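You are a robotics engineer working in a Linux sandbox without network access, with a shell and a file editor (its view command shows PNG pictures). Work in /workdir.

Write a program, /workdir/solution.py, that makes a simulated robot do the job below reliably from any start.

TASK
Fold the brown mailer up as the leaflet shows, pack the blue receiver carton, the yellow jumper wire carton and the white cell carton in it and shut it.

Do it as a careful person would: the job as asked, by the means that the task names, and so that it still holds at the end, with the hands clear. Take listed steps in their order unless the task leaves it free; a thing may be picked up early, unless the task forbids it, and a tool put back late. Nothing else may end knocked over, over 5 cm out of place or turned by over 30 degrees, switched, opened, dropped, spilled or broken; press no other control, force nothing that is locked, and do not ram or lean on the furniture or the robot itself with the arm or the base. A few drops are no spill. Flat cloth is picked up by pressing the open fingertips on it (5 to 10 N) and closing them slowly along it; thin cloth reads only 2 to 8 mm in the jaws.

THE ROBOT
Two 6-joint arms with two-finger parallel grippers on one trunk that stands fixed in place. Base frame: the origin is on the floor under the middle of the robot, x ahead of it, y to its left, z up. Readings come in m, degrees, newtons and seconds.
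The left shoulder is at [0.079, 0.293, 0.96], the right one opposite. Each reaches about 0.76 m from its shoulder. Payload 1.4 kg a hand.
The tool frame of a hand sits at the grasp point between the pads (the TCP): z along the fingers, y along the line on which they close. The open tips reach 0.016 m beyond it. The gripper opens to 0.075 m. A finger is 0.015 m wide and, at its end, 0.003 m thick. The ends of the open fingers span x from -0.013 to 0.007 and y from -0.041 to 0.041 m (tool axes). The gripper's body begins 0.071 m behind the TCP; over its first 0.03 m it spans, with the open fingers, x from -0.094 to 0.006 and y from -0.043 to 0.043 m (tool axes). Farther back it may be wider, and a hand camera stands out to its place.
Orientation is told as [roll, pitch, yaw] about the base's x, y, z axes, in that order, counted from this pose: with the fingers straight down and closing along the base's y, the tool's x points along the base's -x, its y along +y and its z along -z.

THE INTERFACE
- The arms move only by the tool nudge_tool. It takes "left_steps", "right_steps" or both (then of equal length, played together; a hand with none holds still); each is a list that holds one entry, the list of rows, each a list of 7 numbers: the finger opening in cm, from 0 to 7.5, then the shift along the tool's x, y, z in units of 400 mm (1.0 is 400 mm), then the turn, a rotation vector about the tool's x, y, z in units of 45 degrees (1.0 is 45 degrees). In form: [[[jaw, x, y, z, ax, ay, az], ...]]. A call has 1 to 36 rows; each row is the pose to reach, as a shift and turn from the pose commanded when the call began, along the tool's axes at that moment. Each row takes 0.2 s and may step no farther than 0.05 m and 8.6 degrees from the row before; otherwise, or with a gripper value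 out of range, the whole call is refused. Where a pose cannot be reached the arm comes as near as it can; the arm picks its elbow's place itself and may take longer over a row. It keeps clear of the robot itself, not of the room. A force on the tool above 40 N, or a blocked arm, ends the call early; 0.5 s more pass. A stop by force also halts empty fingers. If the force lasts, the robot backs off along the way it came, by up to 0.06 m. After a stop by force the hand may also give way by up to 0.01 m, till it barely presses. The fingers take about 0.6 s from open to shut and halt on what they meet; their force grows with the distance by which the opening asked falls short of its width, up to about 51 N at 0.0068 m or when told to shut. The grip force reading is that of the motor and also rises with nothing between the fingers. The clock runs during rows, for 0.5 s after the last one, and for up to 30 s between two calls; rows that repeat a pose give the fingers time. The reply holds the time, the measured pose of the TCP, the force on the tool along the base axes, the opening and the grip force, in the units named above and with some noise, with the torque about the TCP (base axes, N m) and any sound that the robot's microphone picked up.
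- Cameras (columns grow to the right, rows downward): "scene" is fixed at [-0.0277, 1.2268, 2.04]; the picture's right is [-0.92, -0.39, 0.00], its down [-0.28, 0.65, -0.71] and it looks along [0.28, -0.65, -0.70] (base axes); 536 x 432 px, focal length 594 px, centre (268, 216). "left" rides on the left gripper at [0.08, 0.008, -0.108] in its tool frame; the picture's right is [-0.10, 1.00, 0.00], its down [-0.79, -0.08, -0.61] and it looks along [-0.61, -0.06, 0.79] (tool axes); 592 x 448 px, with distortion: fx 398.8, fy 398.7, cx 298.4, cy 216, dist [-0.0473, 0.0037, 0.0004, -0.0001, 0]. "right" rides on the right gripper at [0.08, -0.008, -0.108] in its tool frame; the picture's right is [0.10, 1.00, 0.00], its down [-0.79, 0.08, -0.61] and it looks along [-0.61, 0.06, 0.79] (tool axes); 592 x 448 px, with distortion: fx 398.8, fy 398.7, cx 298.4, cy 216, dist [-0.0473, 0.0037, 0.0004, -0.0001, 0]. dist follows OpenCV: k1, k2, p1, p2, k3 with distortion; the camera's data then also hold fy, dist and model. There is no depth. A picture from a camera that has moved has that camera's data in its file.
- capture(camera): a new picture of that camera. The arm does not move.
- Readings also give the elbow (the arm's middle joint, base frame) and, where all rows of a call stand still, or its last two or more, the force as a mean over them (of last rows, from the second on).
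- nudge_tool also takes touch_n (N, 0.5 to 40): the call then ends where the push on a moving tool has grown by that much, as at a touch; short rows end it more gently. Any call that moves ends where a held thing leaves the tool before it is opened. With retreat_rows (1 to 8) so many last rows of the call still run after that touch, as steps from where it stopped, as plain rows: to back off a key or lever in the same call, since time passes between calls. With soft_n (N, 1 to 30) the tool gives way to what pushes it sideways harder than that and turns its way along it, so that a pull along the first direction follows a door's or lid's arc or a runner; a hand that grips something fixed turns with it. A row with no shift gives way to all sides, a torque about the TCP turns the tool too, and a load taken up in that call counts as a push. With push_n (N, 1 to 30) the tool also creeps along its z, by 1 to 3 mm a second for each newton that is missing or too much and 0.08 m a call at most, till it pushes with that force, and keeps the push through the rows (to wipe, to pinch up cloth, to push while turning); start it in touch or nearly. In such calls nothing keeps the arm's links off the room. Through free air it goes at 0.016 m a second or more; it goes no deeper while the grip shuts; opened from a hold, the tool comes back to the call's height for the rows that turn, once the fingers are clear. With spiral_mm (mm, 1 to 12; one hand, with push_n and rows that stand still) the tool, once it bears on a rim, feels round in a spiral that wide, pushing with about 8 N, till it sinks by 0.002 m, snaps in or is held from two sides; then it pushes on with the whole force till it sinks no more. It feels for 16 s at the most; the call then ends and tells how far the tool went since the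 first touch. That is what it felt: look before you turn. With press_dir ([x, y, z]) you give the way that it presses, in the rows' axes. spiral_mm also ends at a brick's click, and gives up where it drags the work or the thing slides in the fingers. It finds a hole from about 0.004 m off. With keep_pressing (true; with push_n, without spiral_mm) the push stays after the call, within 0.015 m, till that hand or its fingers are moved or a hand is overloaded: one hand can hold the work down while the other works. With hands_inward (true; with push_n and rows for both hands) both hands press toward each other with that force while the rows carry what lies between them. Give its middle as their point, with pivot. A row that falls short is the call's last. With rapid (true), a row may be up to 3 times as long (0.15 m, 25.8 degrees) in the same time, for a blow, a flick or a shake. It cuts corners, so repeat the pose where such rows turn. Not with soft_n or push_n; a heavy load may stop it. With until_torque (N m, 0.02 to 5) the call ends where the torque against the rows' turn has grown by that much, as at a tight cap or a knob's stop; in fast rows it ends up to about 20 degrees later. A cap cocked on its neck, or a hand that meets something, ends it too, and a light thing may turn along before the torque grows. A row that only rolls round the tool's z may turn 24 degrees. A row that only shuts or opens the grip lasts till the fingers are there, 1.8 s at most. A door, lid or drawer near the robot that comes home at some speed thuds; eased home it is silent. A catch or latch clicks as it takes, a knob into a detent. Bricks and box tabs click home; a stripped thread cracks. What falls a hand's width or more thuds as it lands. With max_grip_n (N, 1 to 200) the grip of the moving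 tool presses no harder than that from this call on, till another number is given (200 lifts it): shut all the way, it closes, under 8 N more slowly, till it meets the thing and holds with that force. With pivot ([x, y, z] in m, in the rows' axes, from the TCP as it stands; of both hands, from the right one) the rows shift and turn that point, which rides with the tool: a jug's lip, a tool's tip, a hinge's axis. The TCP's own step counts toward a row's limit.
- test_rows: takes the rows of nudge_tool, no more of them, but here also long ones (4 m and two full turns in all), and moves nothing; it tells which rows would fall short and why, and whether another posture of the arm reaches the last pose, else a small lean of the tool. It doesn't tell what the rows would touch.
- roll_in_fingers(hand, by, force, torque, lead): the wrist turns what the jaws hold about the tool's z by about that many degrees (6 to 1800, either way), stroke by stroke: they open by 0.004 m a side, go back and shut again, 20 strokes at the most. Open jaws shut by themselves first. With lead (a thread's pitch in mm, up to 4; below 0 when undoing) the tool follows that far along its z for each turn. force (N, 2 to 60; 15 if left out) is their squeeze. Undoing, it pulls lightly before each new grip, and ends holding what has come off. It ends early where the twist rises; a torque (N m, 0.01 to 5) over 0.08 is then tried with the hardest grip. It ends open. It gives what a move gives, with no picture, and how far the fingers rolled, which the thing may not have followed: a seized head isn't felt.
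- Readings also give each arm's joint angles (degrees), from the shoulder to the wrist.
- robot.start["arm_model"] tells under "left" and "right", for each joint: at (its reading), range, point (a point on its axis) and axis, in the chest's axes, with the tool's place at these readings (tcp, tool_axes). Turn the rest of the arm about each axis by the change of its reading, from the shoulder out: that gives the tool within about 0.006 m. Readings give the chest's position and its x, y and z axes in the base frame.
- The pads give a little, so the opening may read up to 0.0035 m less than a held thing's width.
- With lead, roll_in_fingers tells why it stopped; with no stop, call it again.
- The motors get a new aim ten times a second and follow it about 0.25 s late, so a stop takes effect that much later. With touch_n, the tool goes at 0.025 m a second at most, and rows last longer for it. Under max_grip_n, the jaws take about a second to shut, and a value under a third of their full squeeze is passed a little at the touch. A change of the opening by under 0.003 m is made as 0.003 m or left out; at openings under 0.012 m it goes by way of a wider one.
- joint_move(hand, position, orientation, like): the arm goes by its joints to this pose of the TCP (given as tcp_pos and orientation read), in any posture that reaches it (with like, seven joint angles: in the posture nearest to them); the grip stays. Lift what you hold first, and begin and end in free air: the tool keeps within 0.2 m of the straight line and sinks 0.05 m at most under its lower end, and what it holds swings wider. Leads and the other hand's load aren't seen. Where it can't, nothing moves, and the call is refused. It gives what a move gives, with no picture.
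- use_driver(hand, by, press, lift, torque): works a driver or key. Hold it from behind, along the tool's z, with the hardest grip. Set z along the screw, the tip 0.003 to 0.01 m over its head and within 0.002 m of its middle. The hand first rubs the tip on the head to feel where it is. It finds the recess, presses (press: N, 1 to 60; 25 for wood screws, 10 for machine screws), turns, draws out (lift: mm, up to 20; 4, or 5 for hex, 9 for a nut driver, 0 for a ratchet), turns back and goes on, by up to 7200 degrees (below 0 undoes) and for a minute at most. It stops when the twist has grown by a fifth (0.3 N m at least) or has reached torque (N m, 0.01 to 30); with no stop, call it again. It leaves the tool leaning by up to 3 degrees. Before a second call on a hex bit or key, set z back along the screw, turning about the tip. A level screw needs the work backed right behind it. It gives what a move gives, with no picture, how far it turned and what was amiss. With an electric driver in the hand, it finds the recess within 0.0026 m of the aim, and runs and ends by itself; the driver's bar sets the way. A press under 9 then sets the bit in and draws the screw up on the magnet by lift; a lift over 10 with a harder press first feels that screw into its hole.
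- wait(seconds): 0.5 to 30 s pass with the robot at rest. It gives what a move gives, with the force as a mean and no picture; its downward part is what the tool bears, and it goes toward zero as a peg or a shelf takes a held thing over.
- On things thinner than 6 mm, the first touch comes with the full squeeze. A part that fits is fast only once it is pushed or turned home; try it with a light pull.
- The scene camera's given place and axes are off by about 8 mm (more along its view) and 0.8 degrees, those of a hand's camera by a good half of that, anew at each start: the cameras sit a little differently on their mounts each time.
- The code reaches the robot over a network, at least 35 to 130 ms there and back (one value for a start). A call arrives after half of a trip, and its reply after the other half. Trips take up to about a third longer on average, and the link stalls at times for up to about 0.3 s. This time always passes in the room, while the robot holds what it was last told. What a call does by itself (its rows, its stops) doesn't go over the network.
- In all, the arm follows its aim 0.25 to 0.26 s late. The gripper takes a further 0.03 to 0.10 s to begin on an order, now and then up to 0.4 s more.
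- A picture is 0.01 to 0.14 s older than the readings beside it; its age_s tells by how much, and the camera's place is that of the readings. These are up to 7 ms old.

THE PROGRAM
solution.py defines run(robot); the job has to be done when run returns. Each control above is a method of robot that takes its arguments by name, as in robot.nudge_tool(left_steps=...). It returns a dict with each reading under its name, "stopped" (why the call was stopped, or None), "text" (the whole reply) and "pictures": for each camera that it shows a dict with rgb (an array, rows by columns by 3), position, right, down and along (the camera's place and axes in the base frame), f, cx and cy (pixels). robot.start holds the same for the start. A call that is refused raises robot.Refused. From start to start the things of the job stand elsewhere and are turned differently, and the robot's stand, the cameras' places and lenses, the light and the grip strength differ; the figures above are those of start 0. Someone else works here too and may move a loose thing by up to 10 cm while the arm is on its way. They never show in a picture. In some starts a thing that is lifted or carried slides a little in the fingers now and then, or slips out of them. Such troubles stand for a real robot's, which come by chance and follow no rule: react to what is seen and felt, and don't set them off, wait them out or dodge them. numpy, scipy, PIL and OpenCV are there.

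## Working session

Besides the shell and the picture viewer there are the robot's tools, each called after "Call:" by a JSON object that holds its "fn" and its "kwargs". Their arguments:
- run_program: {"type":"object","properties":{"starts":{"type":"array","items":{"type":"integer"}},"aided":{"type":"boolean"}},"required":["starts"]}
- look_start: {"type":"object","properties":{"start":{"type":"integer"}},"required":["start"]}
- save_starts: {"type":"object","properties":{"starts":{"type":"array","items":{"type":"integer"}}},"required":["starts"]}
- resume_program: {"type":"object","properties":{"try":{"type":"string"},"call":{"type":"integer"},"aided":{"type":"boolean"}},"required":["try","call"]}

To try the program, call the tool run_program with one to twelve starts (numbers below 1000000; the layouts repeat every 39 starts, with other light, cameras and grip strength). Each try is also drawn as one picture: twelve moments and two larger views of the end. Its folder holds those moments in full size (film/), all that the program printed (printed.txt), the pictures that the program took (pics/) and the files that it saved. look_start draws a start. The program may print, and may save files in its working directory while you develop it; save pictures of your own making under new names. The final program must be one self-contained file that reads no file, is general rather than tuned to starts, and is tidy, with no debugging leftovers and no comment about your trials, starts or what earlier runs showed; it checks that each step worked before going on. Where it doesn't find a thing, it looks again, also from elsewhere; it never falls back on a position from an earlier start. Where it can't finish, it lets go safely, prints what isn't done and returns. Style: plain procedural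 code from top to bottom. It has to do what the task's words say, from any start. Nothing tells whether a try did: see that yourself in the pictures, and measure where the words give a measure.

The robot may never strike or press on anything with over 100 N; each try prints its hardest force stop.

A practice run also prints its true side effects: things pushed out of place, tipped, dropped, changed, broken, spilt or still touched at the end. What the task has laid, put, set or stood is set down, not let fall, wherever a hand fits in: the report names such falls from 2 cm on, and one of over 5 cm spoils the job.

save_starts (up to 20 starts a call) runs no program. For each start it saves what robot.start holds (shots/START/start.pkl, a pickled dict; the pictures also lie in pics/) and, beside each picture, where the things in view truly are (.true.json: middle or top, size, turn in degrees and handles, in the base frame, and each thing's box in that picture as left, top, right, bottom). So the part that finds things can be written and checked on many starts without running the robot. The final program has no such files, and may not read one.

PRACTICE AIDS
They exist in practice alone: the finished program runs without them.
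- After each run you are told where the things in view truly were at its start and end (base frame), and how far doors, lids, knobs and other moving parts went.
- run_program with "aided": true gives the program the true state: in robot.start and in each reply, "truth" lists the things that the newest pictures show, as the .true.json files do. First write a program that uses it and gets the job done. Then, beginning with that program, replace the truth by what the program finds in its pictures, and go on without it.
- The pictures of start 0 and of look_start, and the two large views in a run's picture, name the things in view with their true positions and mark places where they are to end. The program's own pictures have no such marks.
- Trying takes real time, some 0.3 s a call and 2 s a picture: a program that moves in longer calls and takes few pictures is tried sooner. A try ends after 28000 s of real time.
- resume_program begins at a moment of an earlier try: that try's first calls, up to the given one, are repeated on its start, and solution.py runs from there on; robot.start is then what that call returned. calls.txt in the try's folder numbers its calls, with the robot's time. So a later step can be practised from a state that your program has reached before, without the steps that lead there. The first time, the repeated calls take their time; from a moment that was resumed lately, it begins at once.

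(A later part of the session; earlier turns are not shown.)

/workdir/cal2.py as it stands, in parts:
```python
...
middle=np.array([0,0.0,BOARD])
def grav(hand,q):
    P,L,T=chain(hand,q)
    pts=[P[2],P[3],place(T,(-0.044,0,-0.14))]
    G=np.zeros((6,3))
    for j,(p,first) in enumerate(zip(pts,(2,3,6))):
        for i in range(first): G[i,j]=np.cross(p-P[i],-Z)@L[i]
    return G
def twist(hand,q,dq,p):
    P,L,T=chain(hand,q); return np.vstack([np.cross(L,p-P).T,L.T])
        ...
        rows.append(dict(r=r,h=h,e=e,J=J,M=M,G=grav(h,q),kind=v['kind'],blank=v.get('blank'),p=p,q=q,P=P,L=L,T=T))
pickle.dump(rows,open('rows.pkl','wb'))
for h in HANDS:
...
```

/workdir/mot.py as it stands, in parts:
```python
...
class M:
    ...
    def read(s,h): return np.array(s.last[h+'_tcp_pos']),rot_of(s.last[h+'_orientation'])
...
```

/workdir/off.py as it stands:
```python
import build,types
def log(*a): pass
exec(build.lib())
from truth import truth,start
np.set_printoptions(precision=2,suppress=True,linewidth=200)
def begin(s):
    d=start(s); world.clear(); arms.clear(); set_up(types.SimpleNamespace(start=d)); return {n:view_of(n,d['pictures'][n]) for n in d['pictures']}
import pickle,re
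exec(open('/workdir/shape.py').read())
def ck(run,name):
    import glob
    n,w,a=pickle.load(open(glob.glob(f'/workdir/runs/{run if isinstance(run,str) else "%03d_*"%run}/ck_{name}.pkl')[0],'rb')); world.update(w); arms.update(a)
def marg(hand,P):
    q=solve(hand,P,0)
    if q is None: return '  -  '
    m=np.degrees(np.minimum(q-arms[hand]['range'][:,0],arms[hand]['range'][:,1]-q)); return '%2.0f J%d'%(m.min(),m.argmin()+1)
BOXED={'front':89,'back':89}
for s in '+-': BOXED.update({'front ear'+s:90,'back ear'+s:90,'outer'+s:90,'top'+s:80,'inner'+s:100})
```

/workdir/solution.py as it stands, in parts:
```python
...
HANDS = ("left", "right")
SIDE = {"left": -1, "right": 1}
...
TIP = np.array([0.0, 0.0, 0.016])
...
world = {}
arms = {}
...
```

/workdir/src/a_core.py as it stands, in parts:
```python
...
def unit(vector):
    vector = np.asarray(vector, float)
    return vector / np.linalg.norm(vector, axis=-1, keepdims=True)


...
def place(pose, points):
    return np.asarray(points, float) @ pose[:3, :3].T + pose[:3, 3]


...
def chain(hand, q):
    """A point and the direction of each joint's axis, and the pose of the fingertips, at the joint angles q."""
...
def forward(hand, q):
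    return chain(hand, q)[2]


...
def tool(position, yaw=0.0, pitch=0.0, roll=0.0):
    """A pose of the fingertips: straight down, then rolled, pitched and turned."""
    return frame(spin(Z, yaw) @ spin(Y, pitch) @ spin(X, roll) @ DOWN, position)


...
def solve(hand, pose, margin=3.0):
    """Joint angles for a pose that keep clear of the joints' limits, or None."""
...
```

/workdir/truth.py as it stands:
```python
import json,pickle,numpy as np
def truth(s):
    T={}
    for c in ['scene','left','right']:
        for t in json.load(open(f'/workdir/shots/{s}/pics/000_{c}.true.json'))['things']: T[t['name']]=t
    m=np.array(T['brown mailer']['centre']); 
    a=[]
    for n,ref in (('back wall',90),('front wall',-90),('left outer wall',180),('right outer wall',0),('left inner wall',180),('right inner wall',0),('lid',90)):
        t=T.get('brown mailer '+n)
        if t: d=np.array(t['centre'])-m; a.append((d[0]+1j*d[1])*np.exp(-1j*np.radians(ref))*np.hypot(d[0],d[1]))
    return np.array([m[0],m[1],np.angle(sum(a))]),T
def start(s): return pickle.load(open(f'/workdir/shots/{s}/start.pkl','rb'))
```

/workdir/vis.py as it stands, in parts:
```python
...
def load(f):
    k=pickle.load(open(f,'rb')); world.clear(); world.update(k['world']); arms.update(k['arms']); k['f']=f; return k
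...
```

View /workdir/v/a.png

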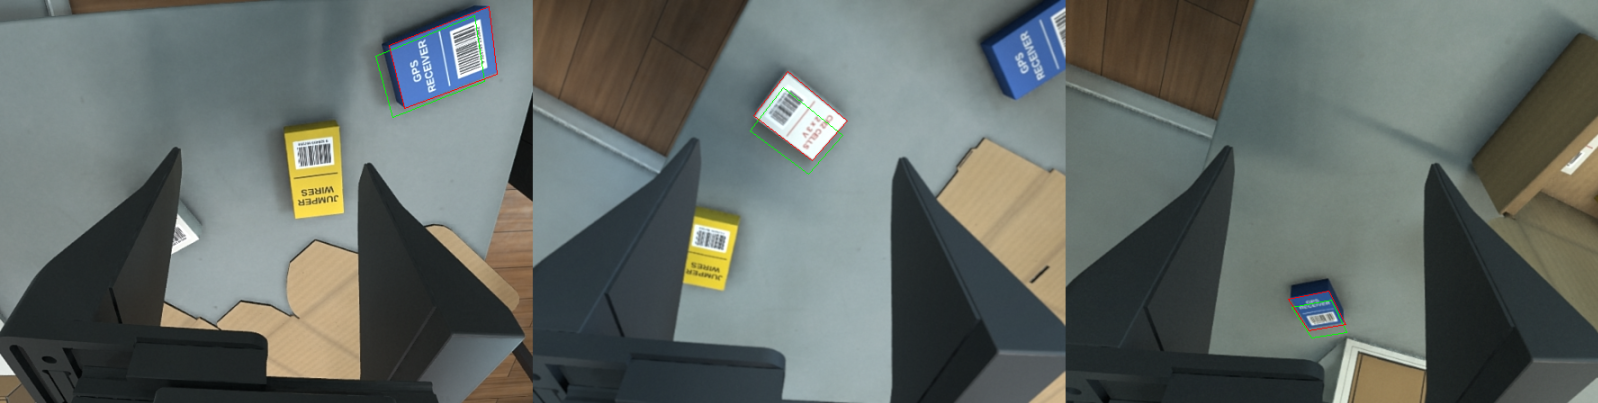

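```bash
cd /workdir && cat > o12.py <<'EOF'
from vis import *
R=pickle.load(open('o10.pkl','rb'))
for run in ('090_start25','090_start29','090_start5','090_start37'):
    print(run)
    for r in R:
        if run+'/' in r['f'] and r['q']>0.65 and not r['inbox'] and r['age']<2:
            k=load(r['f']); T=k['cartons'][r['n']]; p=place(T,np.r_[r['e'][:2]/1000,0]); raw=np.linalg.inv(world['corr'])@T; v=k['views'][0]
            print('  ',r['f'][-8:-4],r['n'][0],raw[:2,3],'vs corr',np.round((p-T[:3,3])[:2]*1000),'vs raw',np.round((p-raw[:3,3])[:2]*1000),'cam',np.round((v['pose'][:3,3]-T[:3,3])*1000),np.round(np.degrees(v['q'])))
EOF
python3 o12.py
```

```text
090_start25
   k001 b [ 0.21 -0.04] vs corr [-6. -5.] vs raw [-2. -6.] cam [  34. -122.  247.] [37. 26. 99. 65. 91.  4.]
   k001 w [ 0.33 -0.09] vs corr [-7. -4.] vs raw [-3. -5.] cam [-88. -75. 247.] [37. 26. 99. 65. 91.  4.]
   k002 y [ 0.47 -0.09] vs corr [-6. -7.] vs raw [-1. -7.] cam [-17. -97. 252.] [ 31.  49.  59.  77.  99. -50.]
   k002 w [ 0.33 -0.09] vs corr [-5. -8.] vs raw [-0. -8.] cam [116. -98. 252.] [ 31.  49.  59.  77.  99. -50.]
   k004 y [ 0.48 -0.15] vs corr [-7. -5.] vs raw [-2. -4.] cam [ -8. -71. 252.] [ 26.  52.  53.  80.  99. -50.]
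   k004 w [ 0.33 -0.09] vs corr [-7. -7.] vs raw [-2. -7.] cam [ 134. -128.  252.] [ 26.  52.  53.  80.  99. -50.]
   k005 w [ 0.34 -0.15] vs corr [-10.  -3.] vs raw [-5. -3.] cam [-60. -42. 249.] [28. 29. 94. 67. 90.  3.]
   k006 b [ 0.24 -0.11] vs corr [-6. -5.] vs raw [-1. -6.] cam [-35. -47. 251.] [ 46.  19. 107.  63.  91.   3.]
   k043 w [ 0.34 -0.15] vs corr [-5. -4.] vs raw [-1. -3.] cam [  -8. -119.  100.] [ 19.  17. 133.  17.  60. -59.]
   k050 b [ 0.35 -0.12] vs corr [-8. -2.] vs raw [-3. -2.] cam [-60. -43. 250.] [31. 34. 85. 71. 90.  3.]
090_start29
   k001 b [ 0.33 -0.18] vs corr [-7. -2.] vs raw [14. 14.] cam [-99.  -7. 248.] [ 35.  27. 100.  67.  91.   3.]
   k002 b [ 0.33 -0.18] vs corr [-7. -5.] vs raw [14. 10.] cam [106. -32. 252.] [ 29.  49.  63.  78.  99. -51.]
   k002 y [ 0.41 -0.1 ] vs corr [-6. -7.] vs raw [10. 12.] cam [  30. -114.  252.] [ 29.  49.  63.  78.  99. -51.]
   k003 w [ 0.53 -0.06] vs corr [-4. -9.] vs raw [10. 18.] cam [ -92. -137.  183.] [17. 51. 60. 52. 91.  3.]
   k004 y [ 0.42 -0.17] vs corr [-8. -5.] vs raw [12. 16.] cam [-40. -65. 252.] [ 23.  50.  60.  83.  96. -24.]
   k004 w [ 0.53 -0.06] vs corr [-11.  -8.] vs raw [ 3. 19.] cam [-136. -174.  252.] [ 23.  50.  60.  83.  96. -24.]
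   k005 w [ 0.61 -0.13] vs corr [-6. -7.] vs raw [12. 25.] cam [-183.  -75.  177.] [17. 53. 60. 52. 91.  3.]
   k047 b [ 0.33 -0.18] vs corr [-3. -3.] vs raw [15. 12.] cam [-120.  -62.  106.] [ 24.   8. 148.  -4.  93.   5.]
   k052 w [ 0.47 -0.14] vs corr [-4. -5.] vs raw [12. 18.] cam [-104.  -54.  236.] [21. 49. 60. 75. 91.  2.]
   k054 w [ 0.47 -0.14] vs corr [-2. -3.] vs raw [14. 20.] cam [  58. -116.  104.] [ 14.  54.  68.  67.  58. -95.]
090_start5
   k036 w [ 0.49 -0.22] vs corr [-0. -3.] vs raw [2. 7.] cam [-128.  -48.  110.] [ 10.  30. 114.   4.  85.  -8.]
   k039 y [ 0.59 -0.24] vs corr [ 1. -5.] vs raw [4. 6.] cam [-124.   55.  110.] [ 11.  50.  78.  26. 109.  33.]
   k043 b [ 0.36 -0.23] vs corr [-2. -4.] vs raw [0. 3.] cam [-88. -33. 248.] [ 12.  25. 103.  62.  90.  -2.]
   k044 b [ 0.36 -0.23] vs corr [ 0. -3.] vs raw [3. 5.] cam [-133.   41.  111.] [ 20.  10. 144.   2. 111.  35.]
090_start37
   k001 y [ 0.36 -0.09] vs corr [-5. -4.] vs raw [-14.  -5.] cam [-102.  -85.  247.] [37. 27. 99. 60. 89. -2.]
   k002 y [ 0.36 -0.09] vs corr [-2. -7.] vs raw [-12.  -8.] cam [ 107. -107.  252.] [ 31.  50.  58.  73.  98. -55.]
   k003 w [ 0.57 -0.07] vs corr [-3. -6.] vs raw [-12. -10.] cam [-111. -102.  182.] [19. 52. 58. 46. 88. -2.]
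   k004 y [ 0.54 -0.14] vs corr [-3. -5.] vs raw [-14.  -9.] cam [-116.  -52.  236.] [19. 56. 46. 73. 89. -3.]
   k004 w [ 0.57 -0.07] vs corr [-7. -7.] vs raw [-16. -11.] cam [-147. -120.  236.] [19. 56. 46. 73. 89. -3.]
   k005 w [ 0.67 -0.07] vs corr [ 1. -3.] vs raw [-9. -9.] cam [-179.  -78.  179.] [20. 67. 31. 58. 89. -2.]
   k046 b [ 0.37 -0.19] vs corr [-7. -1.] vs raw [-17.  -2.] cam [-70. -39. 251.] [21. 29. 95. 62. 90. -2.]
   k051 w [ 0.5  -0.15] vs corr [-5. -4.] vs raw [-16.  -7.] cam [-109.  -52.  236.] [18. 45. 67. 64. 89. -2.]
   k052 w [ 0.5  -0.15] vs corr [-7.  0.] vs raw [-17.  -2.] cam [-124.   55.  107.] [ 26.  36. 101.  18. 115.  46.]
```

```bash
cd /workdir && cat > cal4.py <<'EOF'
from vis import *
D=pickle.load(open('cal.pkl','rb')); R=pickle.load(open('o10.pkl','rb')); rows=[x for x in pickle.load(open('rows.pkl','rb')) if x['kind']!='carton']
s=open('cal2.py').read(); exec(s[s.index('def grav'):s.index('rows=[]')])
for r in R:
    idx=[i for i,run in enumerate(D) if run['d'].split('/')[-1]+'/' in r['f']]
    if idx and r['q']>0.7 and not r['inbox'] and r['age']<2 and r['vis']>0.9 and r['dist']<0.4 and np.abs(r['e']).max()<15:
        k=load(r['f']); Tc=k['cartons'][r['n']]; v=k['views'][0]; top=place(Tc,np.r_[r['e'][:2]/1000,0.017]); raw=np.linalg.inv(world['corr'])@Tc
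        ray=v['pose'][:3,:3].T@(top-v['pose'][:3,3])
        arms.update(D[idx[0]]['arms']); h='right'; a=arms[h]; q=v['q']+a['offset']; T=forward(h,q); C=T@a['mount']; ray=C[:3,:3]@ray; p=C[:3,3]+ray*(top[2]-C[2,3])/ray[2]
        Pj=np.zeros((6,6)); Pj[:3,:3]=np.eye(3)-np.outer(ray,Z)/ray[2]
        M=np.vstack([np.c_[np.cross(T[:3,:3].T,p-C[:3,3]).T,T[:3,:3]],np.c_[T[:3,:3],np.zeros((3,3))]]); P,L,_=chain(h,q)
        rows.append(dict(r=idx[0],h=h,e=np.r_[(p-raw[:3,3])[:2],0,0,0,0],J=twist(h,q,None,p),M=M,G=grav(h,q),kind='carton',blank=None,p=p,q=q,P=P,L=L,T=T,Pj=Pj))
pickle.dump(rows,open('rows.pkl','wb'))
EOF
python3 cal4.py; cat > cal3.py <<'EOF'
from vis import *
rows=pickle.load(open('rows.pkl','rb')); D=pickle.load(open('cal.pkl','rb'))
def solve_(label,feat,use=('s','flat','carton'),bs=0.0005,show=False):
    names={}; A=[];b=[];tag=[]; pri={}
    for x in rows:
        c={}
        for i in range(6): c[(x['r'],x['h'],'o',i)]=(x['J'][:,i],0.03); c[(x['r'],x['h'],'m',i)]=(x['M'][:,i],0.006 if i<3 else 0.0007)
        if x['blank'] is not None:
            for i,(vec,s) in enumerate(((np.eye(6)[0],.005),(np.eye(6)[1],.005),(np.eye(6)[5],.02))): c[(x['r'],'b',x['blank'],i)]=(vec,s if x['blank']==0 else s/5)
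        c.update(feat(x))
        for n,(v,s) in c.items(): names.setdefault(n,len(names)); pri[n]=s
        A.append(c); b.append(x['e']); tag.append(x['kind'])
    M=np.zeros((len(A),6,len(names)))
    for k,c in enumerate(A):
        for n,(v,s) in c.items(): M[k,:,names[n]]=rows[k].get('Pj',np.eye(6))@v
    b=np.array(b); W=1/np.r_[[0.001]*3,[0.005]*3]; tag=np.array(tag); u=np.isin(tag,use)
    sol=np.linalg.lstsq(np.vstack([(M[u]*W[:,None]).reshape(-1,len(names)),np.diag([1/pri[n] for n in names])]),np.r_[-(b[u]*W).ravel(),np.zeros(len(names))],rcond=None)[0]
    R=(b+M@sol)*np.r_[[1000]*3,[57.3]*3]; s=np.isin(tag,('s','flat')); c=tag=='carton'; o=~s&~c
    print(f'{label:14s} flat',np.sqrt((R[s]**2).mean(0)),'3d',np.sqrt((R[o]**2).mean(0))[:3],'carton',R[c].mean(0)[:2],R[c].std(0)[:2])
    if show: print('    ',{n:round(float(sol[i]),4) for n,i in names.items() if isinstance(n,str)})
    return R,sol,names
def rot(ax,p,x): return np.r_[np.cross(ax,x['p']-p),ax]
if __name__=='__main__':
    solve_('base nocart',lambda x:{},('s','flat')); solve_('base',lambda x:{})
    solve_('gravity',lambda x:{f'g{i}{j}':(x['J'][:,i]*x['G'][i,j],0.3) for i in range(1,6) for j in range(3) if abs(x['G'][i,j])>0},show=True)
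    solve_('gravity each',lambda x:{(x['r'],x['h'],'g',i):(x['J'][:,i]*x['G'][i].sum(),0.1) for i in range(1,6)})
    solve_('scale shared',lambda x:{f's{i}':(x['J'][:,i]*(x['q'][i]-1),0.05) for i in range(6)},show=True)
    solve_('scale each',lambda x:{(x['r'],x['h'],'s',i):(x['J'][:,i]*(x['q'][i]-1),0.05) for i in range(6)})
    solve_('shift shared',lambda x:{f'{x["h"][0]}{i}':(np.eye(6)[i],0.01) for i in range(3)},show=True)
    solve_('shift each',lambda x:{(x['r'],x['h'],'t',i):(np.eye(6)[i],0.005) for i in range(3)})
    solve_('tilt shared',lambda x:{f'{x["h"][0]}{i}':(rot(np.eye(3)[i],x['P'][0],x),0.02) for i in range(2)},show=True)
    solve_('links shared',lambda x:{f'l{i}':(np.r_[unit(x['P'][i+1]-x['P'][i]),0,0,0],0.01) for i in range(1,5)},show=True)
    solve_('ray scale',lambda x:{'ray':(np.r_[x['p']-place(x['T'],(0.08,0,-0.124)),0,0,0]*(x['kind']!='carton'),0.03)},show=True)
    solve_('mount shared',lambda x:{f'm{i}':(x['M'][:,i]*(SIDE[x['h']] if i in(0,2,4) else 1),0.02) for i in range(6)},show=True)
    solve_('sag x',lambda x:{'sag':(rot(unit(np.cross(Z,x['T'][:3,3]-x['P'][0])),x['P'][0],x)*np.linalg.norm((x['T'][:3,3]-x['P'][0])[:2]),0.1)},show=True)
EOF
OMP_NUM_THREADS=2 python3 cal3.py
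```

```text
base nocart    flat [1.54 1.54 1.85 0.38 0.41 0.29] 3d [2.07 2.69 2.59] carton [-4.29 -3.27] [5.56 6.42]
base           flat [1.71 1.74 2.34 0.4  0.46 0.34] 3d [2.44 2.77 2.59] carton [-1.72 -1.33] [2.99 3.34]
gravity        flat [1.51 1.67 2.25 0.39 0.45 0.33] 3d [2.04 2.61 2.73] carton [-0.74 -0.97] [2.84 3.52]
     {'g10': -0.0356, 'g11': -0.0292, 'g12': 0.0783, 'g21': 0.0051, 'g22': -0.0079, 'g32': 0.118, 'g42': -0.045, 'g52': -0.006}
gravity each   flat [1.38 1.57 1.31 0.37 0.43 0.3 ] 3d [1.91 2.58 2.27] carton [-0.44 -0.84] [1.44 3.  ]
scale shared   flat [1.62 1.51 2.24 0.41 0.46 0.31] 3d [2.63 2.87 2.84] carton [-1.06 -0.31] [2.81 3.31]
     {'s0': -0.0101, 's1': -0.0103, 's2': -0.0098, 's3': -0.0159, 's4': -0.003, 's5': -0.0016}
scale each     flat [1.26 1.27 1.31 0.37 0.43 0.3 ] 3d [2.56 2.83 2.39] carton [-0.91 -0.07] [1.77 2.02]
shift shared   flat [1.64 1.52 2.24 0.4  0.49 0.36] 3d [2.78 2.82 2.81] carton [-0.57 -0.81] [2.94 3.28]
     {'l0': 0.003, 'l1': 0.0012, 'l2': 0.0021, 'r0': 0.0052, 'r1': -0.0011, 'r2': -0.0002}
shift each     flat [1.24 1.3  1.28 0.34 0.4  0.29] 3d [2.65 2.86 2.55] carton [-0.56 -0.85] [1.24 1.44]
tilt shared    flat [1.59 1.53 2.12 0.39 0.43 0.31] 3d [2.2  3.04 2.28] carton [-0.82 -0.97] [3.25 3.29]
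     {'l0': 0.0039, 'l1': -0.0116, 'r0': -0.0097, 'r1': -0.0114}
links shared   flat [1.54 1.68 2.28 0.39 0.47 0.33] 3d [2.49 2.79 2.42] carton [-1.28 -1.08] [2.8  3.38]
     {'l1': -0.0002, 'l2': 0.0023, 'l3': -0.0057, 'l4': -0.0002}
ray scale      flat [1.7  1.74 2.34 0.4  0.46 0.34] 3d [2.43 2.74 2.56] carton [-1.72 -1.32] [2.99 3.34]
     {'ray': -0.0005}
mount shared   flat [1.67 1.78 2.34 0.4  0.47 0.34] 3d [2.35 2.68 2.56] carton [-1.67 -1.18] [2.94 3.34]
     {'m0': 0.0001, 'm1': -0.0006, 'm2': -0.0016, 'm3': -0.0006, 'm4': 0.0003, 'm5': -0.0019}
sag x          flat [1.71 1.74 2.35 0.4  0.46 0.34] 3d [2.37 2.75 2.6 ] carton [-1.74 -1.3 ] [2.95 3.34]
     {'sag': 0.0095}
```

```bash
cd /workdir && cat > cal5.py <<'EOF'
from cal3 import *
R,sol,names=solve_('shift each',lambda x:{(x['r'],x['h'],'t',i):(np.eye(6)[i],0.008) for i in range(3)})
for r,run in enumerate(D):
    print(run['d'][-7:],*[np.round([sol[names[(r,h,'t',i)]]*1000 for i in range(3)],1) for h in HANDS],*[np.round(np.degrees([sol[names[(r,h,'o',i)]]+run['arms'][h]['offset'][i] for i in range(6)]),1) for h in HANDS])
sh=lambda x,s=0.005:{(x['r'],x['h'],'t',i):(np.eye(6)[i],s) for i in range(3)}
solve_('shift both',lambda x:{(x['r'],'t',i):(np.eye(6)[i],0.005) for i in range(3)})
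solve_('shift xy',lambda x:{(x['r'],x['h'],'t',i):(np.eye(6)[i],0.005) for i in range(2)})
solve_('shift z',lambda x:{(x['r'],x['h'],'t',i):(np.eye(6)[i],0.005) for i in (2,)})
solve_('tilt each',lambda x:{(x['r'],x['h'],'t',i):(rot(np.eye(3)[i],x['P'][0],x),0.02) for i in range(2)})
solve_('links each',lambda x:{(x['r'],x['h'],'l',i):(np.r_[unit(x['P'][i+1]-x['P'][i]),0,0,0],0.003) for i in range(1,5)})
solve_('shift+tilt',lambda x:{**sh(x),**{(x['r'],x['h'],'u',i):(rot(np.eye(3)[i],x['P'][0],x),0.01) for i in range(2)}})
solve_('shift+grav',lambda x:{**sh(x),**{f'g{i}{j}':(x['J'][:,i]*x['G'][i,j],0.3) for i in range(1,6) for j in range(3) if abs(x['G'][i,j])>0}},show=True)
solve_('shift+scale',lambda x:{**sh(x),**{(x['r'],x['h'],'s',i):(x['J'][:,i]*(x['q'][i]-1),0.02) for i in range(6)}})
solve_('shift+mount',lambda x:{**sh(x),**{(x['r'],x['h'],'mm',i):(x['M'][:,i],0.004) for i in range(3,6)}})
solve_('mount',lambda x:{(x['r'],x['h'],'mm',i):(x['M'][:,i],0.005) for i in range(3,6)})
solve_('harmonic',lambda x:{(x['r'],x['h'],'s',i,f):(x['J'][:,i]*fn(x['q'][i]),0.02) for i in range(6) for f,fn in enumerate((np.sin,np.cos))})
EOF
OMP_NUM_THREADS=2 python3 cal5.py; python3 - <<'EOF'
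from truth import start
for s in (0,5,11,25,29):
    d=start(s); print(d['chest position'],d['chest axes'][0],d['arm_model']['right']['point'][:2],d['arm_model']['right']['axis'][0])
EOF
```

```text
shift each     flat [1.24 1.3  1.27 0.34 0.4  0.29] 3d [2.66 2.87 2.55] carton [-0.54 -0.83] [1.24 1.44]
start11 [-3.1  5.5  6.3] [15.   1.5 -3.1] [ 0.6  0.1  0.8 -2.3  0.5  1.1] [ 1.5 -0.1  0.5  2.6  2.6 -2.4]
start12 [-2.9 -1.8  5.4] [16.4 -1.9 -8.1] [-0.1  0.1  0.7 -1.7  0.4 -0.2] [-0.1 -0.8  0.6  3.4 -0.3 -0.4]
start19 [3.1 4.5 2.7] [10.6  2.  -1.5] [-1.4 -0.2  0.7 -0.1 -3.2  2.1] [ 0.8 -0.1  0.6  1.3  1.7 -4.1]
start25 [-1.2  5.8  3.1] [ 2.2 -1.5 -0.6] [-0.7 -0.9  1.3 -1.6 -2.1  0.3] [ 0.3  0.5 -0.2 -0.1 -0.7 -2.6]
start29 [ 7.6 -0.6  1.4] [-19.2  -2.2   1.6] [ 0.2 -0.9  1.6  0.   1.1 -2.4] [ 0.   0.5 -0.6 -4.1 -1.  -1.7]
start37 [ 7.5 -1.   1.5] [17.2 -4.6 -2.3] [ 0.5 -0.5  1.3 -0.2  1.  -2.6] [0.4 0.6 0.  3.4 0.6 2.1]
_start5 [ 6.5 -3.6  1.1] [-1.  -2.4  2.2] [-0.7  0.1  0.7  0.5 -0.7 -1.5] [ 0.1  0.4  0.2 -1.2  0.   0.8]
_start6 [6.2 1.8 0.8] [ 7.6  0.6 -1.5] [ 0.3 -0.6  0.7  0.6  0.9 -0.8] [ 0.7  0.1  0.3  0.9  1.4 -1.1]
shift both     flat [1.53 1.47 1.78 0.38 0.43 0.33] 3d [3.14 2.78 2.74] carton [-0.88 -0.76] [2.1  2.16]
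shift xy       flat [1.23 1.33 1.37 0.34 0.4  0.29] 3d [2.61 2.86 2.52] carton [-0.59 -0.85] [1.26 1.42]
shift z        flat [1.8  1.8  2.01 0.4  0.48 0.34] 3d [2.46 2.75 2.52] carton [-1.67 -1.32] [2.78 3.19]
tilt each      flat [1.67 1.54 1.97 0.37 0.43 0.31] 3d [2.16 3.02 2.28] carton [-0.8  -1.05] [2.48 2.97]
links each     flat [1.25 1.62 1.62 0.37 0.4  0.31] 3d [2.44 2.81 2.29] carton [-1.18 -1.05] [1.76 2.74]
shift+tilt     flat [1.12 1.17 0.89 0.29 0.32 0.24] 3d [2.32 3.11 2.07] carton [-0.15 -0.66] [1.45 1.37]
shift+grav     flat [1.13 1.24 1.16 0.33 0.35 0.26] 3d [2.1  2.55 2.38] carton [-0.18 -0.38] [1.09 1.5 ]
     {'g10': 0.0389, 'g11': -0.1037, 'g12': 0.1072, 'g21': 0.1297, 'g22': -0.0879, 'g32': 0.2132, 'g42': 0.0629, 'g52': -0.005}
shift+scale    flat [1.09 1.17 1.07 0.32 0.31 0.24] 3d [2.38 2.77 2.3 ] carton [-0.42 -0.15] [0.99 1.3 ]
shift+mount    flat [1.17 1.3  1.26 0.34 0.4  0.29] 3d [2.59 2.73 2.54] carton [-0.51 -0.58] [1.19 1.52]
mount          flat [1.67 1.77 2.22 0.42 0.48 0.35] 3d [2.29 2.65 2.47] carton [-1.5  -1.15] [2.65 3.25]
harmonic       flat [1.2  1.24 1.23 0.37 0.4  0.29] 3d [2.48 2.77 2.43] carton [-0.8  -0.12] [1.49 1.81]
[0.0, 0.0, 0.96] [1.0, -0.0004, 0.0] [[0.06, -0.3, -0.0409], [0.0774, -0.3098, 0.0]] [0.0, 0.0, 1.0]
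[0.0, -0.0001, 0.9601] [1.0, -0.0004, 0.0] [[0.06, -0.3, -0.0409], [0.0797, -0.2967, 0.0]] [0.0, 0.0, 1.0]
[0.0, 0.0, 0.9599] [1.0, -0.0004, 0.0] [[0.06, -0.3, -0.0409], [0.0735, -0.2852, 0.0]] [0.0, 0.0, 1.0]
[0.0001, -0.0001, 0.9599] [1.0, -0.0004, 0.0] [[0.06, -0.3, -0.0409], [0.078, -0.3087, 0.0]] [0.0, 0.0, 1.0]
[-0.0, 0.0001, 0.96] [1.0, 0.0, 0.0] [[0.06, -0.3, -0.0409], [0.0773, -0.3101, 0.0]] [0.0, 0.0, 1.0]
```

```bash
cd /workdir && cat > cal5.py <<'EOF'
from cal3 import *
sh=lambda x,s=0.012:{(x['r'],x['h'],'t',i):(np.eye(6)[i],s) for i in range(3)}
tcp=lambda x:place(x['T'],-TIP)
solve_('shift each',sh)
solve_('about tcp',lambda x:{(x['r'],x['h'],'b',i):(rot(x['L'][i],tcp(x),x),0.05) for i in range(6)})
solve_('about tcp 456',lambda x:{(x['r'],x['h'],'b',i):(rot(x['L'][i],tcp(x),x),0.05) for i in range(3,6)})
solve_('tool frame',lambda x:{(x['r'],x['h'],'b',i):(rot(x['T'][:3,i],tcp(x),x),0.05) for i in range(3)})
solve_('base frame',lambda x:{(x['r'],x['h'],'b',i):(rot(np.eye(3)[i],tcp(x),x),0.05) for i in range(3)})
def link(x,j):
    a=x['L'][j]; u=unit(np.cross(a,x['L'][j+1] if j in(0,3,4) else x['P'][j+1]-x['P'][j])); return [a,u,np.cross(a,u)]
for j in range(5): solve_(f'link {j}',lambda x:{(x['r'],x['h'],'b',i):(np.r_[link(x,j)[i],0,0,0],0.012) for i in range(3)})
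R,sol,names=solve_('all',lambda x:{**sh(x),**{(x['r'],x['h'],'b',i):(rot(x['L'][i],tcp(x),x),0.05) for i in range(6)}})
R,sol,names=solve_('shift each',sh)
O=[];S=[];H=[]
for r,run in enumerate(D):
    arms.update(run['arms'])
    for h in HANDS:
        o=np.array([sol[names[(r,h,'o',i)]]+run['arms'][h]['offset'][i] for i in range(6)]); s=np.array([sol[names[(r,h,'t',i)]] for i in range(3)]); O.append(o);S.append(s);H.append((run['arms'],h))
def res(v):
    out=[]
    for o,s,(A,h) in zip(O,S,H):
        arms.update(A); q=solve(h,tool((v[0],-SIDE[h]*v[1],v[2]),0,v[3]*100),-50); out.append((place(forward(h,q+o),-TIP)-place(forward(h,q),-TIP)+s)*1000)
    return np.ravel(out)
f=least_squares(res,[0.35,0.25,0.9,0.0],diff_step=None,x_scale=0.1); print(f.x,np.std(S,0)*1000,f.fun.reshape(-1,3).std(0),f.fun.reshape(-1,2,3).mean(0))
EOF
OMP_NUM_THREADS=2 python3 cal5.py
```

```text
shift each     flat [1.24 1.29 1.27 0.34 0.4  0.29] 3d [2.66 2.87 2.56] carton [-0.53 -0.83] [1.24 1.44]
about tcp      flat [1.49 1.77 2.01 0.37 0.35 0.28] 3d [2.64 2.8  2.39] carton [-1.95 -1.03] [2.36 2.86]
about tcp 456  flat [1.51 1.76 2.04 0.37 0.37 0.3 ] 3d [2.6  2.78 2.52] carton [-1.92 -1.15] [2.35 2.94]
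tool frame     flat [1.67 1.74 2.29 0.43 0.48 0.35] 3d [2.42 2.73 2.55] carton [-1.66 -1.3 ] [2.68 3.24]
base frame     flat [1.7  1.71 1.9  0.37 0.37 0.29] 3d [2.44 2.9  2.16] carton [-1.38 -0.98] [2.28 3.31]
link 0         flat [1.49 1.86 1.34 0.34 0.38 0.28] 3d [2.67 2.74 2.51] carton [-1.45 -1.09] [1.61 2.5 ]
link 1         flat [1.53 1.63 2.44 0.37 0.44 0.32] 3d [2.61 2.71 2.59] carton [-1.84 -1.17] [2.33 3.19]
link 2         flat [1.58 1.84 1.69 0.36 0.4  0.29] 3d [2.58 2.79 2.41] carton [-1.6  -1.21] [1.86 2.61]
link 3         flat [1.35 1.66 2.04 0.37 0.38 0.28] 3d [2.38 2.78 2.47] carton [-1.35 -0.89] [1.81 3.05]
link 4         flat [1.41 1.74 2.03 0.37 0.37 0.3 ] 3d [2.5  2.68 2.58] carton [-1.82 -0.86] [2.13 2.99]
all            flat [1.15 1.24 1.05 0.33 0.34 0.27] 3d [2.61 2.89 2.48] carton [-0.48 -0.29] [0.95 1.42]
shift each     flat [1.24 1.29 1.27 0.34 0.4  0.29] 3d [2.66 2.87 2.56] carton [-0.53 -0.83] [1.24 1.44]
[0.34 0.33 0.81 0.03] [8.83 3.08 3.44] [1.26 1.92 1.59] [[-0.17  1.57  1.15]
 [ 1.74 -1.03 -1.52]]
```

```bash
cd /workdir && cat > cal6.py <<'EOF'
from vis import *
rows=pickle.load(open('rows.pkl','rb')); D=pickle.load(open('cal.pkl','rb'))
def rot(ax,p,x): return np.r_[np.cross(ax,x['p']-p),ax]
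NOM={}
def nominal(r,h,v):
    key=(r,h,tuple(v))
    if key not in NOM:
        arms.update(D[r]['arms']); q=solve(h,tool((v[0],-SIDE[h]*v[1],v[2]),0,v[3]),-50); P,L,T=chain(h,q); NOM[key]=np.cross(L,place(T,-TIP)-P).T
    return NOM[key]
def solve_(label,feat=lambda x:{},use=('s','flat','carton'),nom=(0.34,0.33,0.81,3),ss=0.002,truth=True,fixed=None,show=True,verbose=False):
    names={}; A=[];b=[];tag=[]; pri={}
    for x in rows:
        c={}; off=D[x['r']]['arms'][x['h']]['offset']; Jn=np.vstack([nominal(x['r'],x['h'],nom),np.zeros((3,6))])*(nom[0]>0 and ss>0)
        for i in range(6): c[(x['r'],x['h'],'o',i)]=(x['J'][:,i]-Jn[:,i],(0.013,0.013,0.015,0.035,0.035,0.035)[i]); c[(x['r'],x['h'],'m',i)]=(x['M'][:,i],0.004 if i<3 else 0.0005)
        for i in range(3): c[(x['r'],x['h'],'t',i)]=(np.eye(6)[i],max(ss,1e-6))
        if x['blank'] is not None:
            for i,(vec,s) in enumerate(((np.eye(6)[0],.005),(np.eye(6)[1],.005),(np.eye(6)[5],.02))): c[(x['r'],'b',x['blank'],i)]=(vec,(s if x['blank']==0 else s/5) if truth else 1)
        c.update(feat(x)); e=x['e']-x.get('Pj',np.eye(6))@x['J']@off
        for n in [n for n in c if isinstance(n,str) and fixed]: e=e+x.get('Pj',np.eye(6))@c.pop(n)[0]*fixed[n]
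        for n,(v,s) in c.items(): names.setdefault(n,len(names)); pri[n]=s
        A.append(c); b.append(e); tag.append(x['kind'])
    M=np.zeros((len(A),6,len(names)))
    for k,c in enumerate(A):
        for n,(v,s) in c.items(): M[k,:,names[n]]=rows[k].get('Pj',np.eye(6))@v
    b=np.array(b); W=1/np.r_[[0.001]*3,[0.005]*3]; tag=np.array(tag); u=np.isin(tag,use) if use else np.ones(len(tag),bool)
    S=np.vstack([(M[u]*W[:,None]).reshape(-1,len(names)),np.diag([1/pri[n] for n in names])]); rhs=np.r_[-(b[u]*W).ravel(),np.zeros(len(names))]
    sol=np.linalg.solve(S.T@S,S.T@rhs); cost=((S@sol-rhs)**2).sum()
    R=(b+M@sol)*np.r_[[1000]*3,[57.3]*3]; s=np.isin(tag,('s','flat')); c=tag=='carton'; o=~s&~c; rms=lambda m:np.sqrt((R[m]**2).mean(0))
    print(f'{label:14s} {cost:.0f} s',rms(tag=='s'),'flat',rms(tag=='flat')[:3],'3d',rms(o)[:3],'carton',R[c].mean(0)[:2],R[c].std(0)[:2])
    sh={n:round(float(sol[i]),4) for n,i in names.items() if isinstance(n,str)}
    if show and sh: print('    ',sh)
    if verbose:
      for h in HANDS:
        for kind,m in (('s',tag=='s'),('flat',tag=='flat'),('3d',o)):
            m=m&np.array([x['h']==h for x in rows]); print('   ',h,kind,R[m].mean(0),R[m].std(0))
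    return sh,R,sol,names
cam=lambda x:place(x['T'],(0.08,0,-0.124))
grav=lambda x:{f'g{i}':(x['J'][:,i]*(x['G'][i]@(1,1,1.5)),0.3) for i in range(1,5)}
play=lambda x:{f'p{i}':(x['J'][:,i]*np.tanh(x['G'][i,2]/0.01),0.02) for i in (3,4)}
def bias(x):
    ray=x['p']-cam(x); k='f' if x['kind'] in('s','flat') else 'c' if x['kind']=='carton' else '3'
    return {} if k=='c' else {k+'ray':(np.r_[ray,0,0,0],0.03),k+'tilt':(np.r_[0,0,0,np.cross(Z,unit(ray))],0.03),k+'z':(np.eye(6)[2],0.003),k+'h':(np.r_[unit(ray)*(1,1,0),0,0,0],0.003)}
mount=lambda x:{f'm{i}':(x['M'][:,i]*(SIDE[x['h']] if i in(0,2,4) else 1),0.02) for i in range(6)}
def both(*fs): return lambda x:{k:v for f in fs for k,v in f(x).items()}
if __name__=='__main__':
    solve_('no shift',ss=0); solve_('nominal',verbose=True)
    for nom in ((0.3,0.3,0.81,0),(0.38,0.3,0.81,0),(0.34,0.2,0.81,0),(0.34,0.3,0.95,0),(0.34,0.3,0.81,-15)): solve_(str(nom),nom=nom)
    solve_('grav',grav); solve_('play',play); solve_('bias',bias); solve_('mount',mount); solve_('all',both(grav,play,bias),use=None,verbose=True)
    print('without truth'); solve_('no shift',ss=0,truth=False,use=('s',)); solve_('nominal',truth=False,use=('s',)); solve_('nominal 1',truth=False,use=('s',),ss=0.001)
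EOF
OMP_NUM_THREADS=2 python3 cal6.py
```

```text
no shift       5307 s [1.92 1.74 2.32 0.44 0.51 0.31] flat [1.27 1.81 2.62] 3d [2.5  2.8  2.67] carton [-1.79 -1.39] [3.22 3.41]
nominal        2311 s [1.3  1.31 1.37 0.38 0.44 0.28] flat [1.2  1.32 1.06] 3d [2.7  2.89 2.55] carton [-0.62 -0.93] [1.3 1.4]
    left s [-0.35 -0.31  0.23 -0.17  0.24 -0.11] [1.26 1.13 1.23 0.38 0.39 0.27]
    left flat [ 0.96  0.74 -0.72  0.05 -0.12  0.26] [0.68 1.38 0.93 0.13 0.17 0.22]
    left 3d [ 2.22 -1.58 -2.26 -0.11  0.2  -0.1 ] [1.06 1.94 1.13 0.22 0.11 0.28]
    right s [0.33 0.63 0.77 0.12 0.24 0.12] [1.25 1.31 1.29 0.32 0.34 0.23]
    right flat [ 0.21  0.2  -0.49 -0.08  0.32  0.17] [1.21 0.99 0.8  0.14 0.19 0.22]
    right 3d [ 2.56  3.14 -2.39  0.02  0.14 -0.07] [1.65 1.38 1.04 0.26 0.14 0.25]
(0.3, 0.3, 0.81, 0) 2317 s [1.3  1.32 1.37 0.38 0.44 0.27] flat [1.2  1.32 1.06] 3d [2.7  2.89 2.55] carton [-0.61 -0.92] [1.3 1.4]
(0.38, 0.3, 0.81, 0) 2315 s [1.3  1.32 1.37 0.38 0.44 0.28] flat [1.2  1.31 1.06] 3d [2.69 2.9  2.55] carton [-0.61 -0.93] [1.3 1.4]
(0.34, 0.2, 0.81, 0) 2364 s [1.3  1.33 1.37 0.38 0.44 0.27] flat [1.2  1.32 1.06] 3d [2.68 2.9  2.55] carton [-0.6  -0.91] [1.3  1.41]
(0.34, 0.3, 0.95, 0) 2321 s [1.31 1.32 1.38 0.38 0.44 0.27] flat [1.18 1.32 1.06] 3d [2.65 2.88 2.55] carton [-0.63 -0.92] [1.31 1.4 ]
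(0.34, 0.3, 0.81, -15) 2345 s [1.3  1.32 1.39 0.38 0.44 0.28] flat [1.2  1.32 1.07] 3d [2.7  2.9  2.54] carton [-0.61 -0.93] [1.29 1.39]
grav           2009 s [1.15 1.27 1.29 0.37 0.4  0.26] flat [1.12 1.31 0.9 ] 3d [2.18 2.58 2.23] carton [-0.24 -0.58] [1.13 1.48]
     {'g1': 0.008, 'g2': -0.0048, 'g3': 0.1027, 'g4': 0.0222}
play           1968 s [1.08 1.23 1.3  0.37 0.4  0.26] flat [0.99 1.29 1.03] 3d [2.26 2.64 2.52] carton [-0.12 -0.62] [1.25 1.51]
     {'p3': 0.0051, 'p4': 0.0005}
bias           2108 s [1.06 1.33 1.33 0.38 0.43 0.28] flat [1.16 1.38 1.01] 3d [3.5  4.17 1.41] carton [-0.37 -0.37] [1.39 1.34]
     {'fray': -0.0011, 'ftilt': 0.001, 'fz': -0.0017, 'fh': -0.0024, '3ray': 0.0, '3tilt': 0.0, '3z': 0.0, '3h': 0.0}
mount          2172 s [1.18 1.3  1.36 0.37 0.45 0.28] flat [1.19 1.31 1.06] 3d [2.63 2.73 2.52] carton [-0.59 -0.66] [1.2  1.49]
     {'m0': 0.0018, 'm1': -0.0026, 'm2': -0.0173, 'm3': 0.0006, 'm4': -0.0008, 'm5': -0.0022}
all            2840 s [0.97 1.15 1.34 0.37 0.38 0.27] flat [1.14 1.42 0.91] 3d [1.19 1.44 0.79] carton [-0.02 -0.17] [0.99 1.46]
     {'g1': 0.0075, 'g2': -0.0097, 'g3': 0.0524, 'g4': -0.1517, 'p3': 0.0031, 'p4': 0.0037, 'fray': 0.0052, 'ftilt': 0.0003, 'fz': -0.0007, 'fh': -0.0032, '3ray': -0.0096, '3tilt': 0.0004, '3z': -0.0025, '3h': 0.0001}
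    left s [-0.06 -0.18 -0.03 -0.12  0.13 -0.09] [0.93 0.98 1.33 0.38 0.37 0.28]
    left flat [ 0.19  0.   -0.57  0.1  -0.24  0.32] [0.84 1.62 0.95 0.13 0.17 0.21]
    left 3d [ 0.02  0.12  0.09 -0.04  0.12 -0.04] [0.87 1.61 0.8  0.2  0.09 0.26]
    right s [-0.02  0.42  0.35  0.13  0.21  0.1 ] [1.02 1.22 1.29 0.3  0.31 0.23]
    right flat [-0.72 -0.61 -0.2  -0.03  0.14  0.17] [1.15 1.01 0.62 0.12 0.16 0.2 ]
    right 3d [ 0.36 -0.03 -0.15  0.04 -0.01 -0.06] [1.53 1.1  0.77 0.24 0.13 0.23]
without truth
no shift       1335 s [1.16 1.21 1.32 0.39 0.37 0.25] flat [ 3.91 10.12  1.86] 3d [3.51 9.79 3.18] carton [-5.01 -3.2 ] [ 8.37 10.14]
nominal        1223 s [1.12 1.14 1.13 0.38 0.37 0.24] flat [3.28 2.28 1.98] 3d [4.96 2.29 3.33] carton [-1.51 -2.81] [1.99 1.91]
nominal 1      1275 s [1.13 1.15 1.14 0.38 0.38 0.24] flat [3.32 2.2  2.02] 3d [5.01 2.34 3.37] carton [-1.29 -2.55] [1.96 1.91]
```

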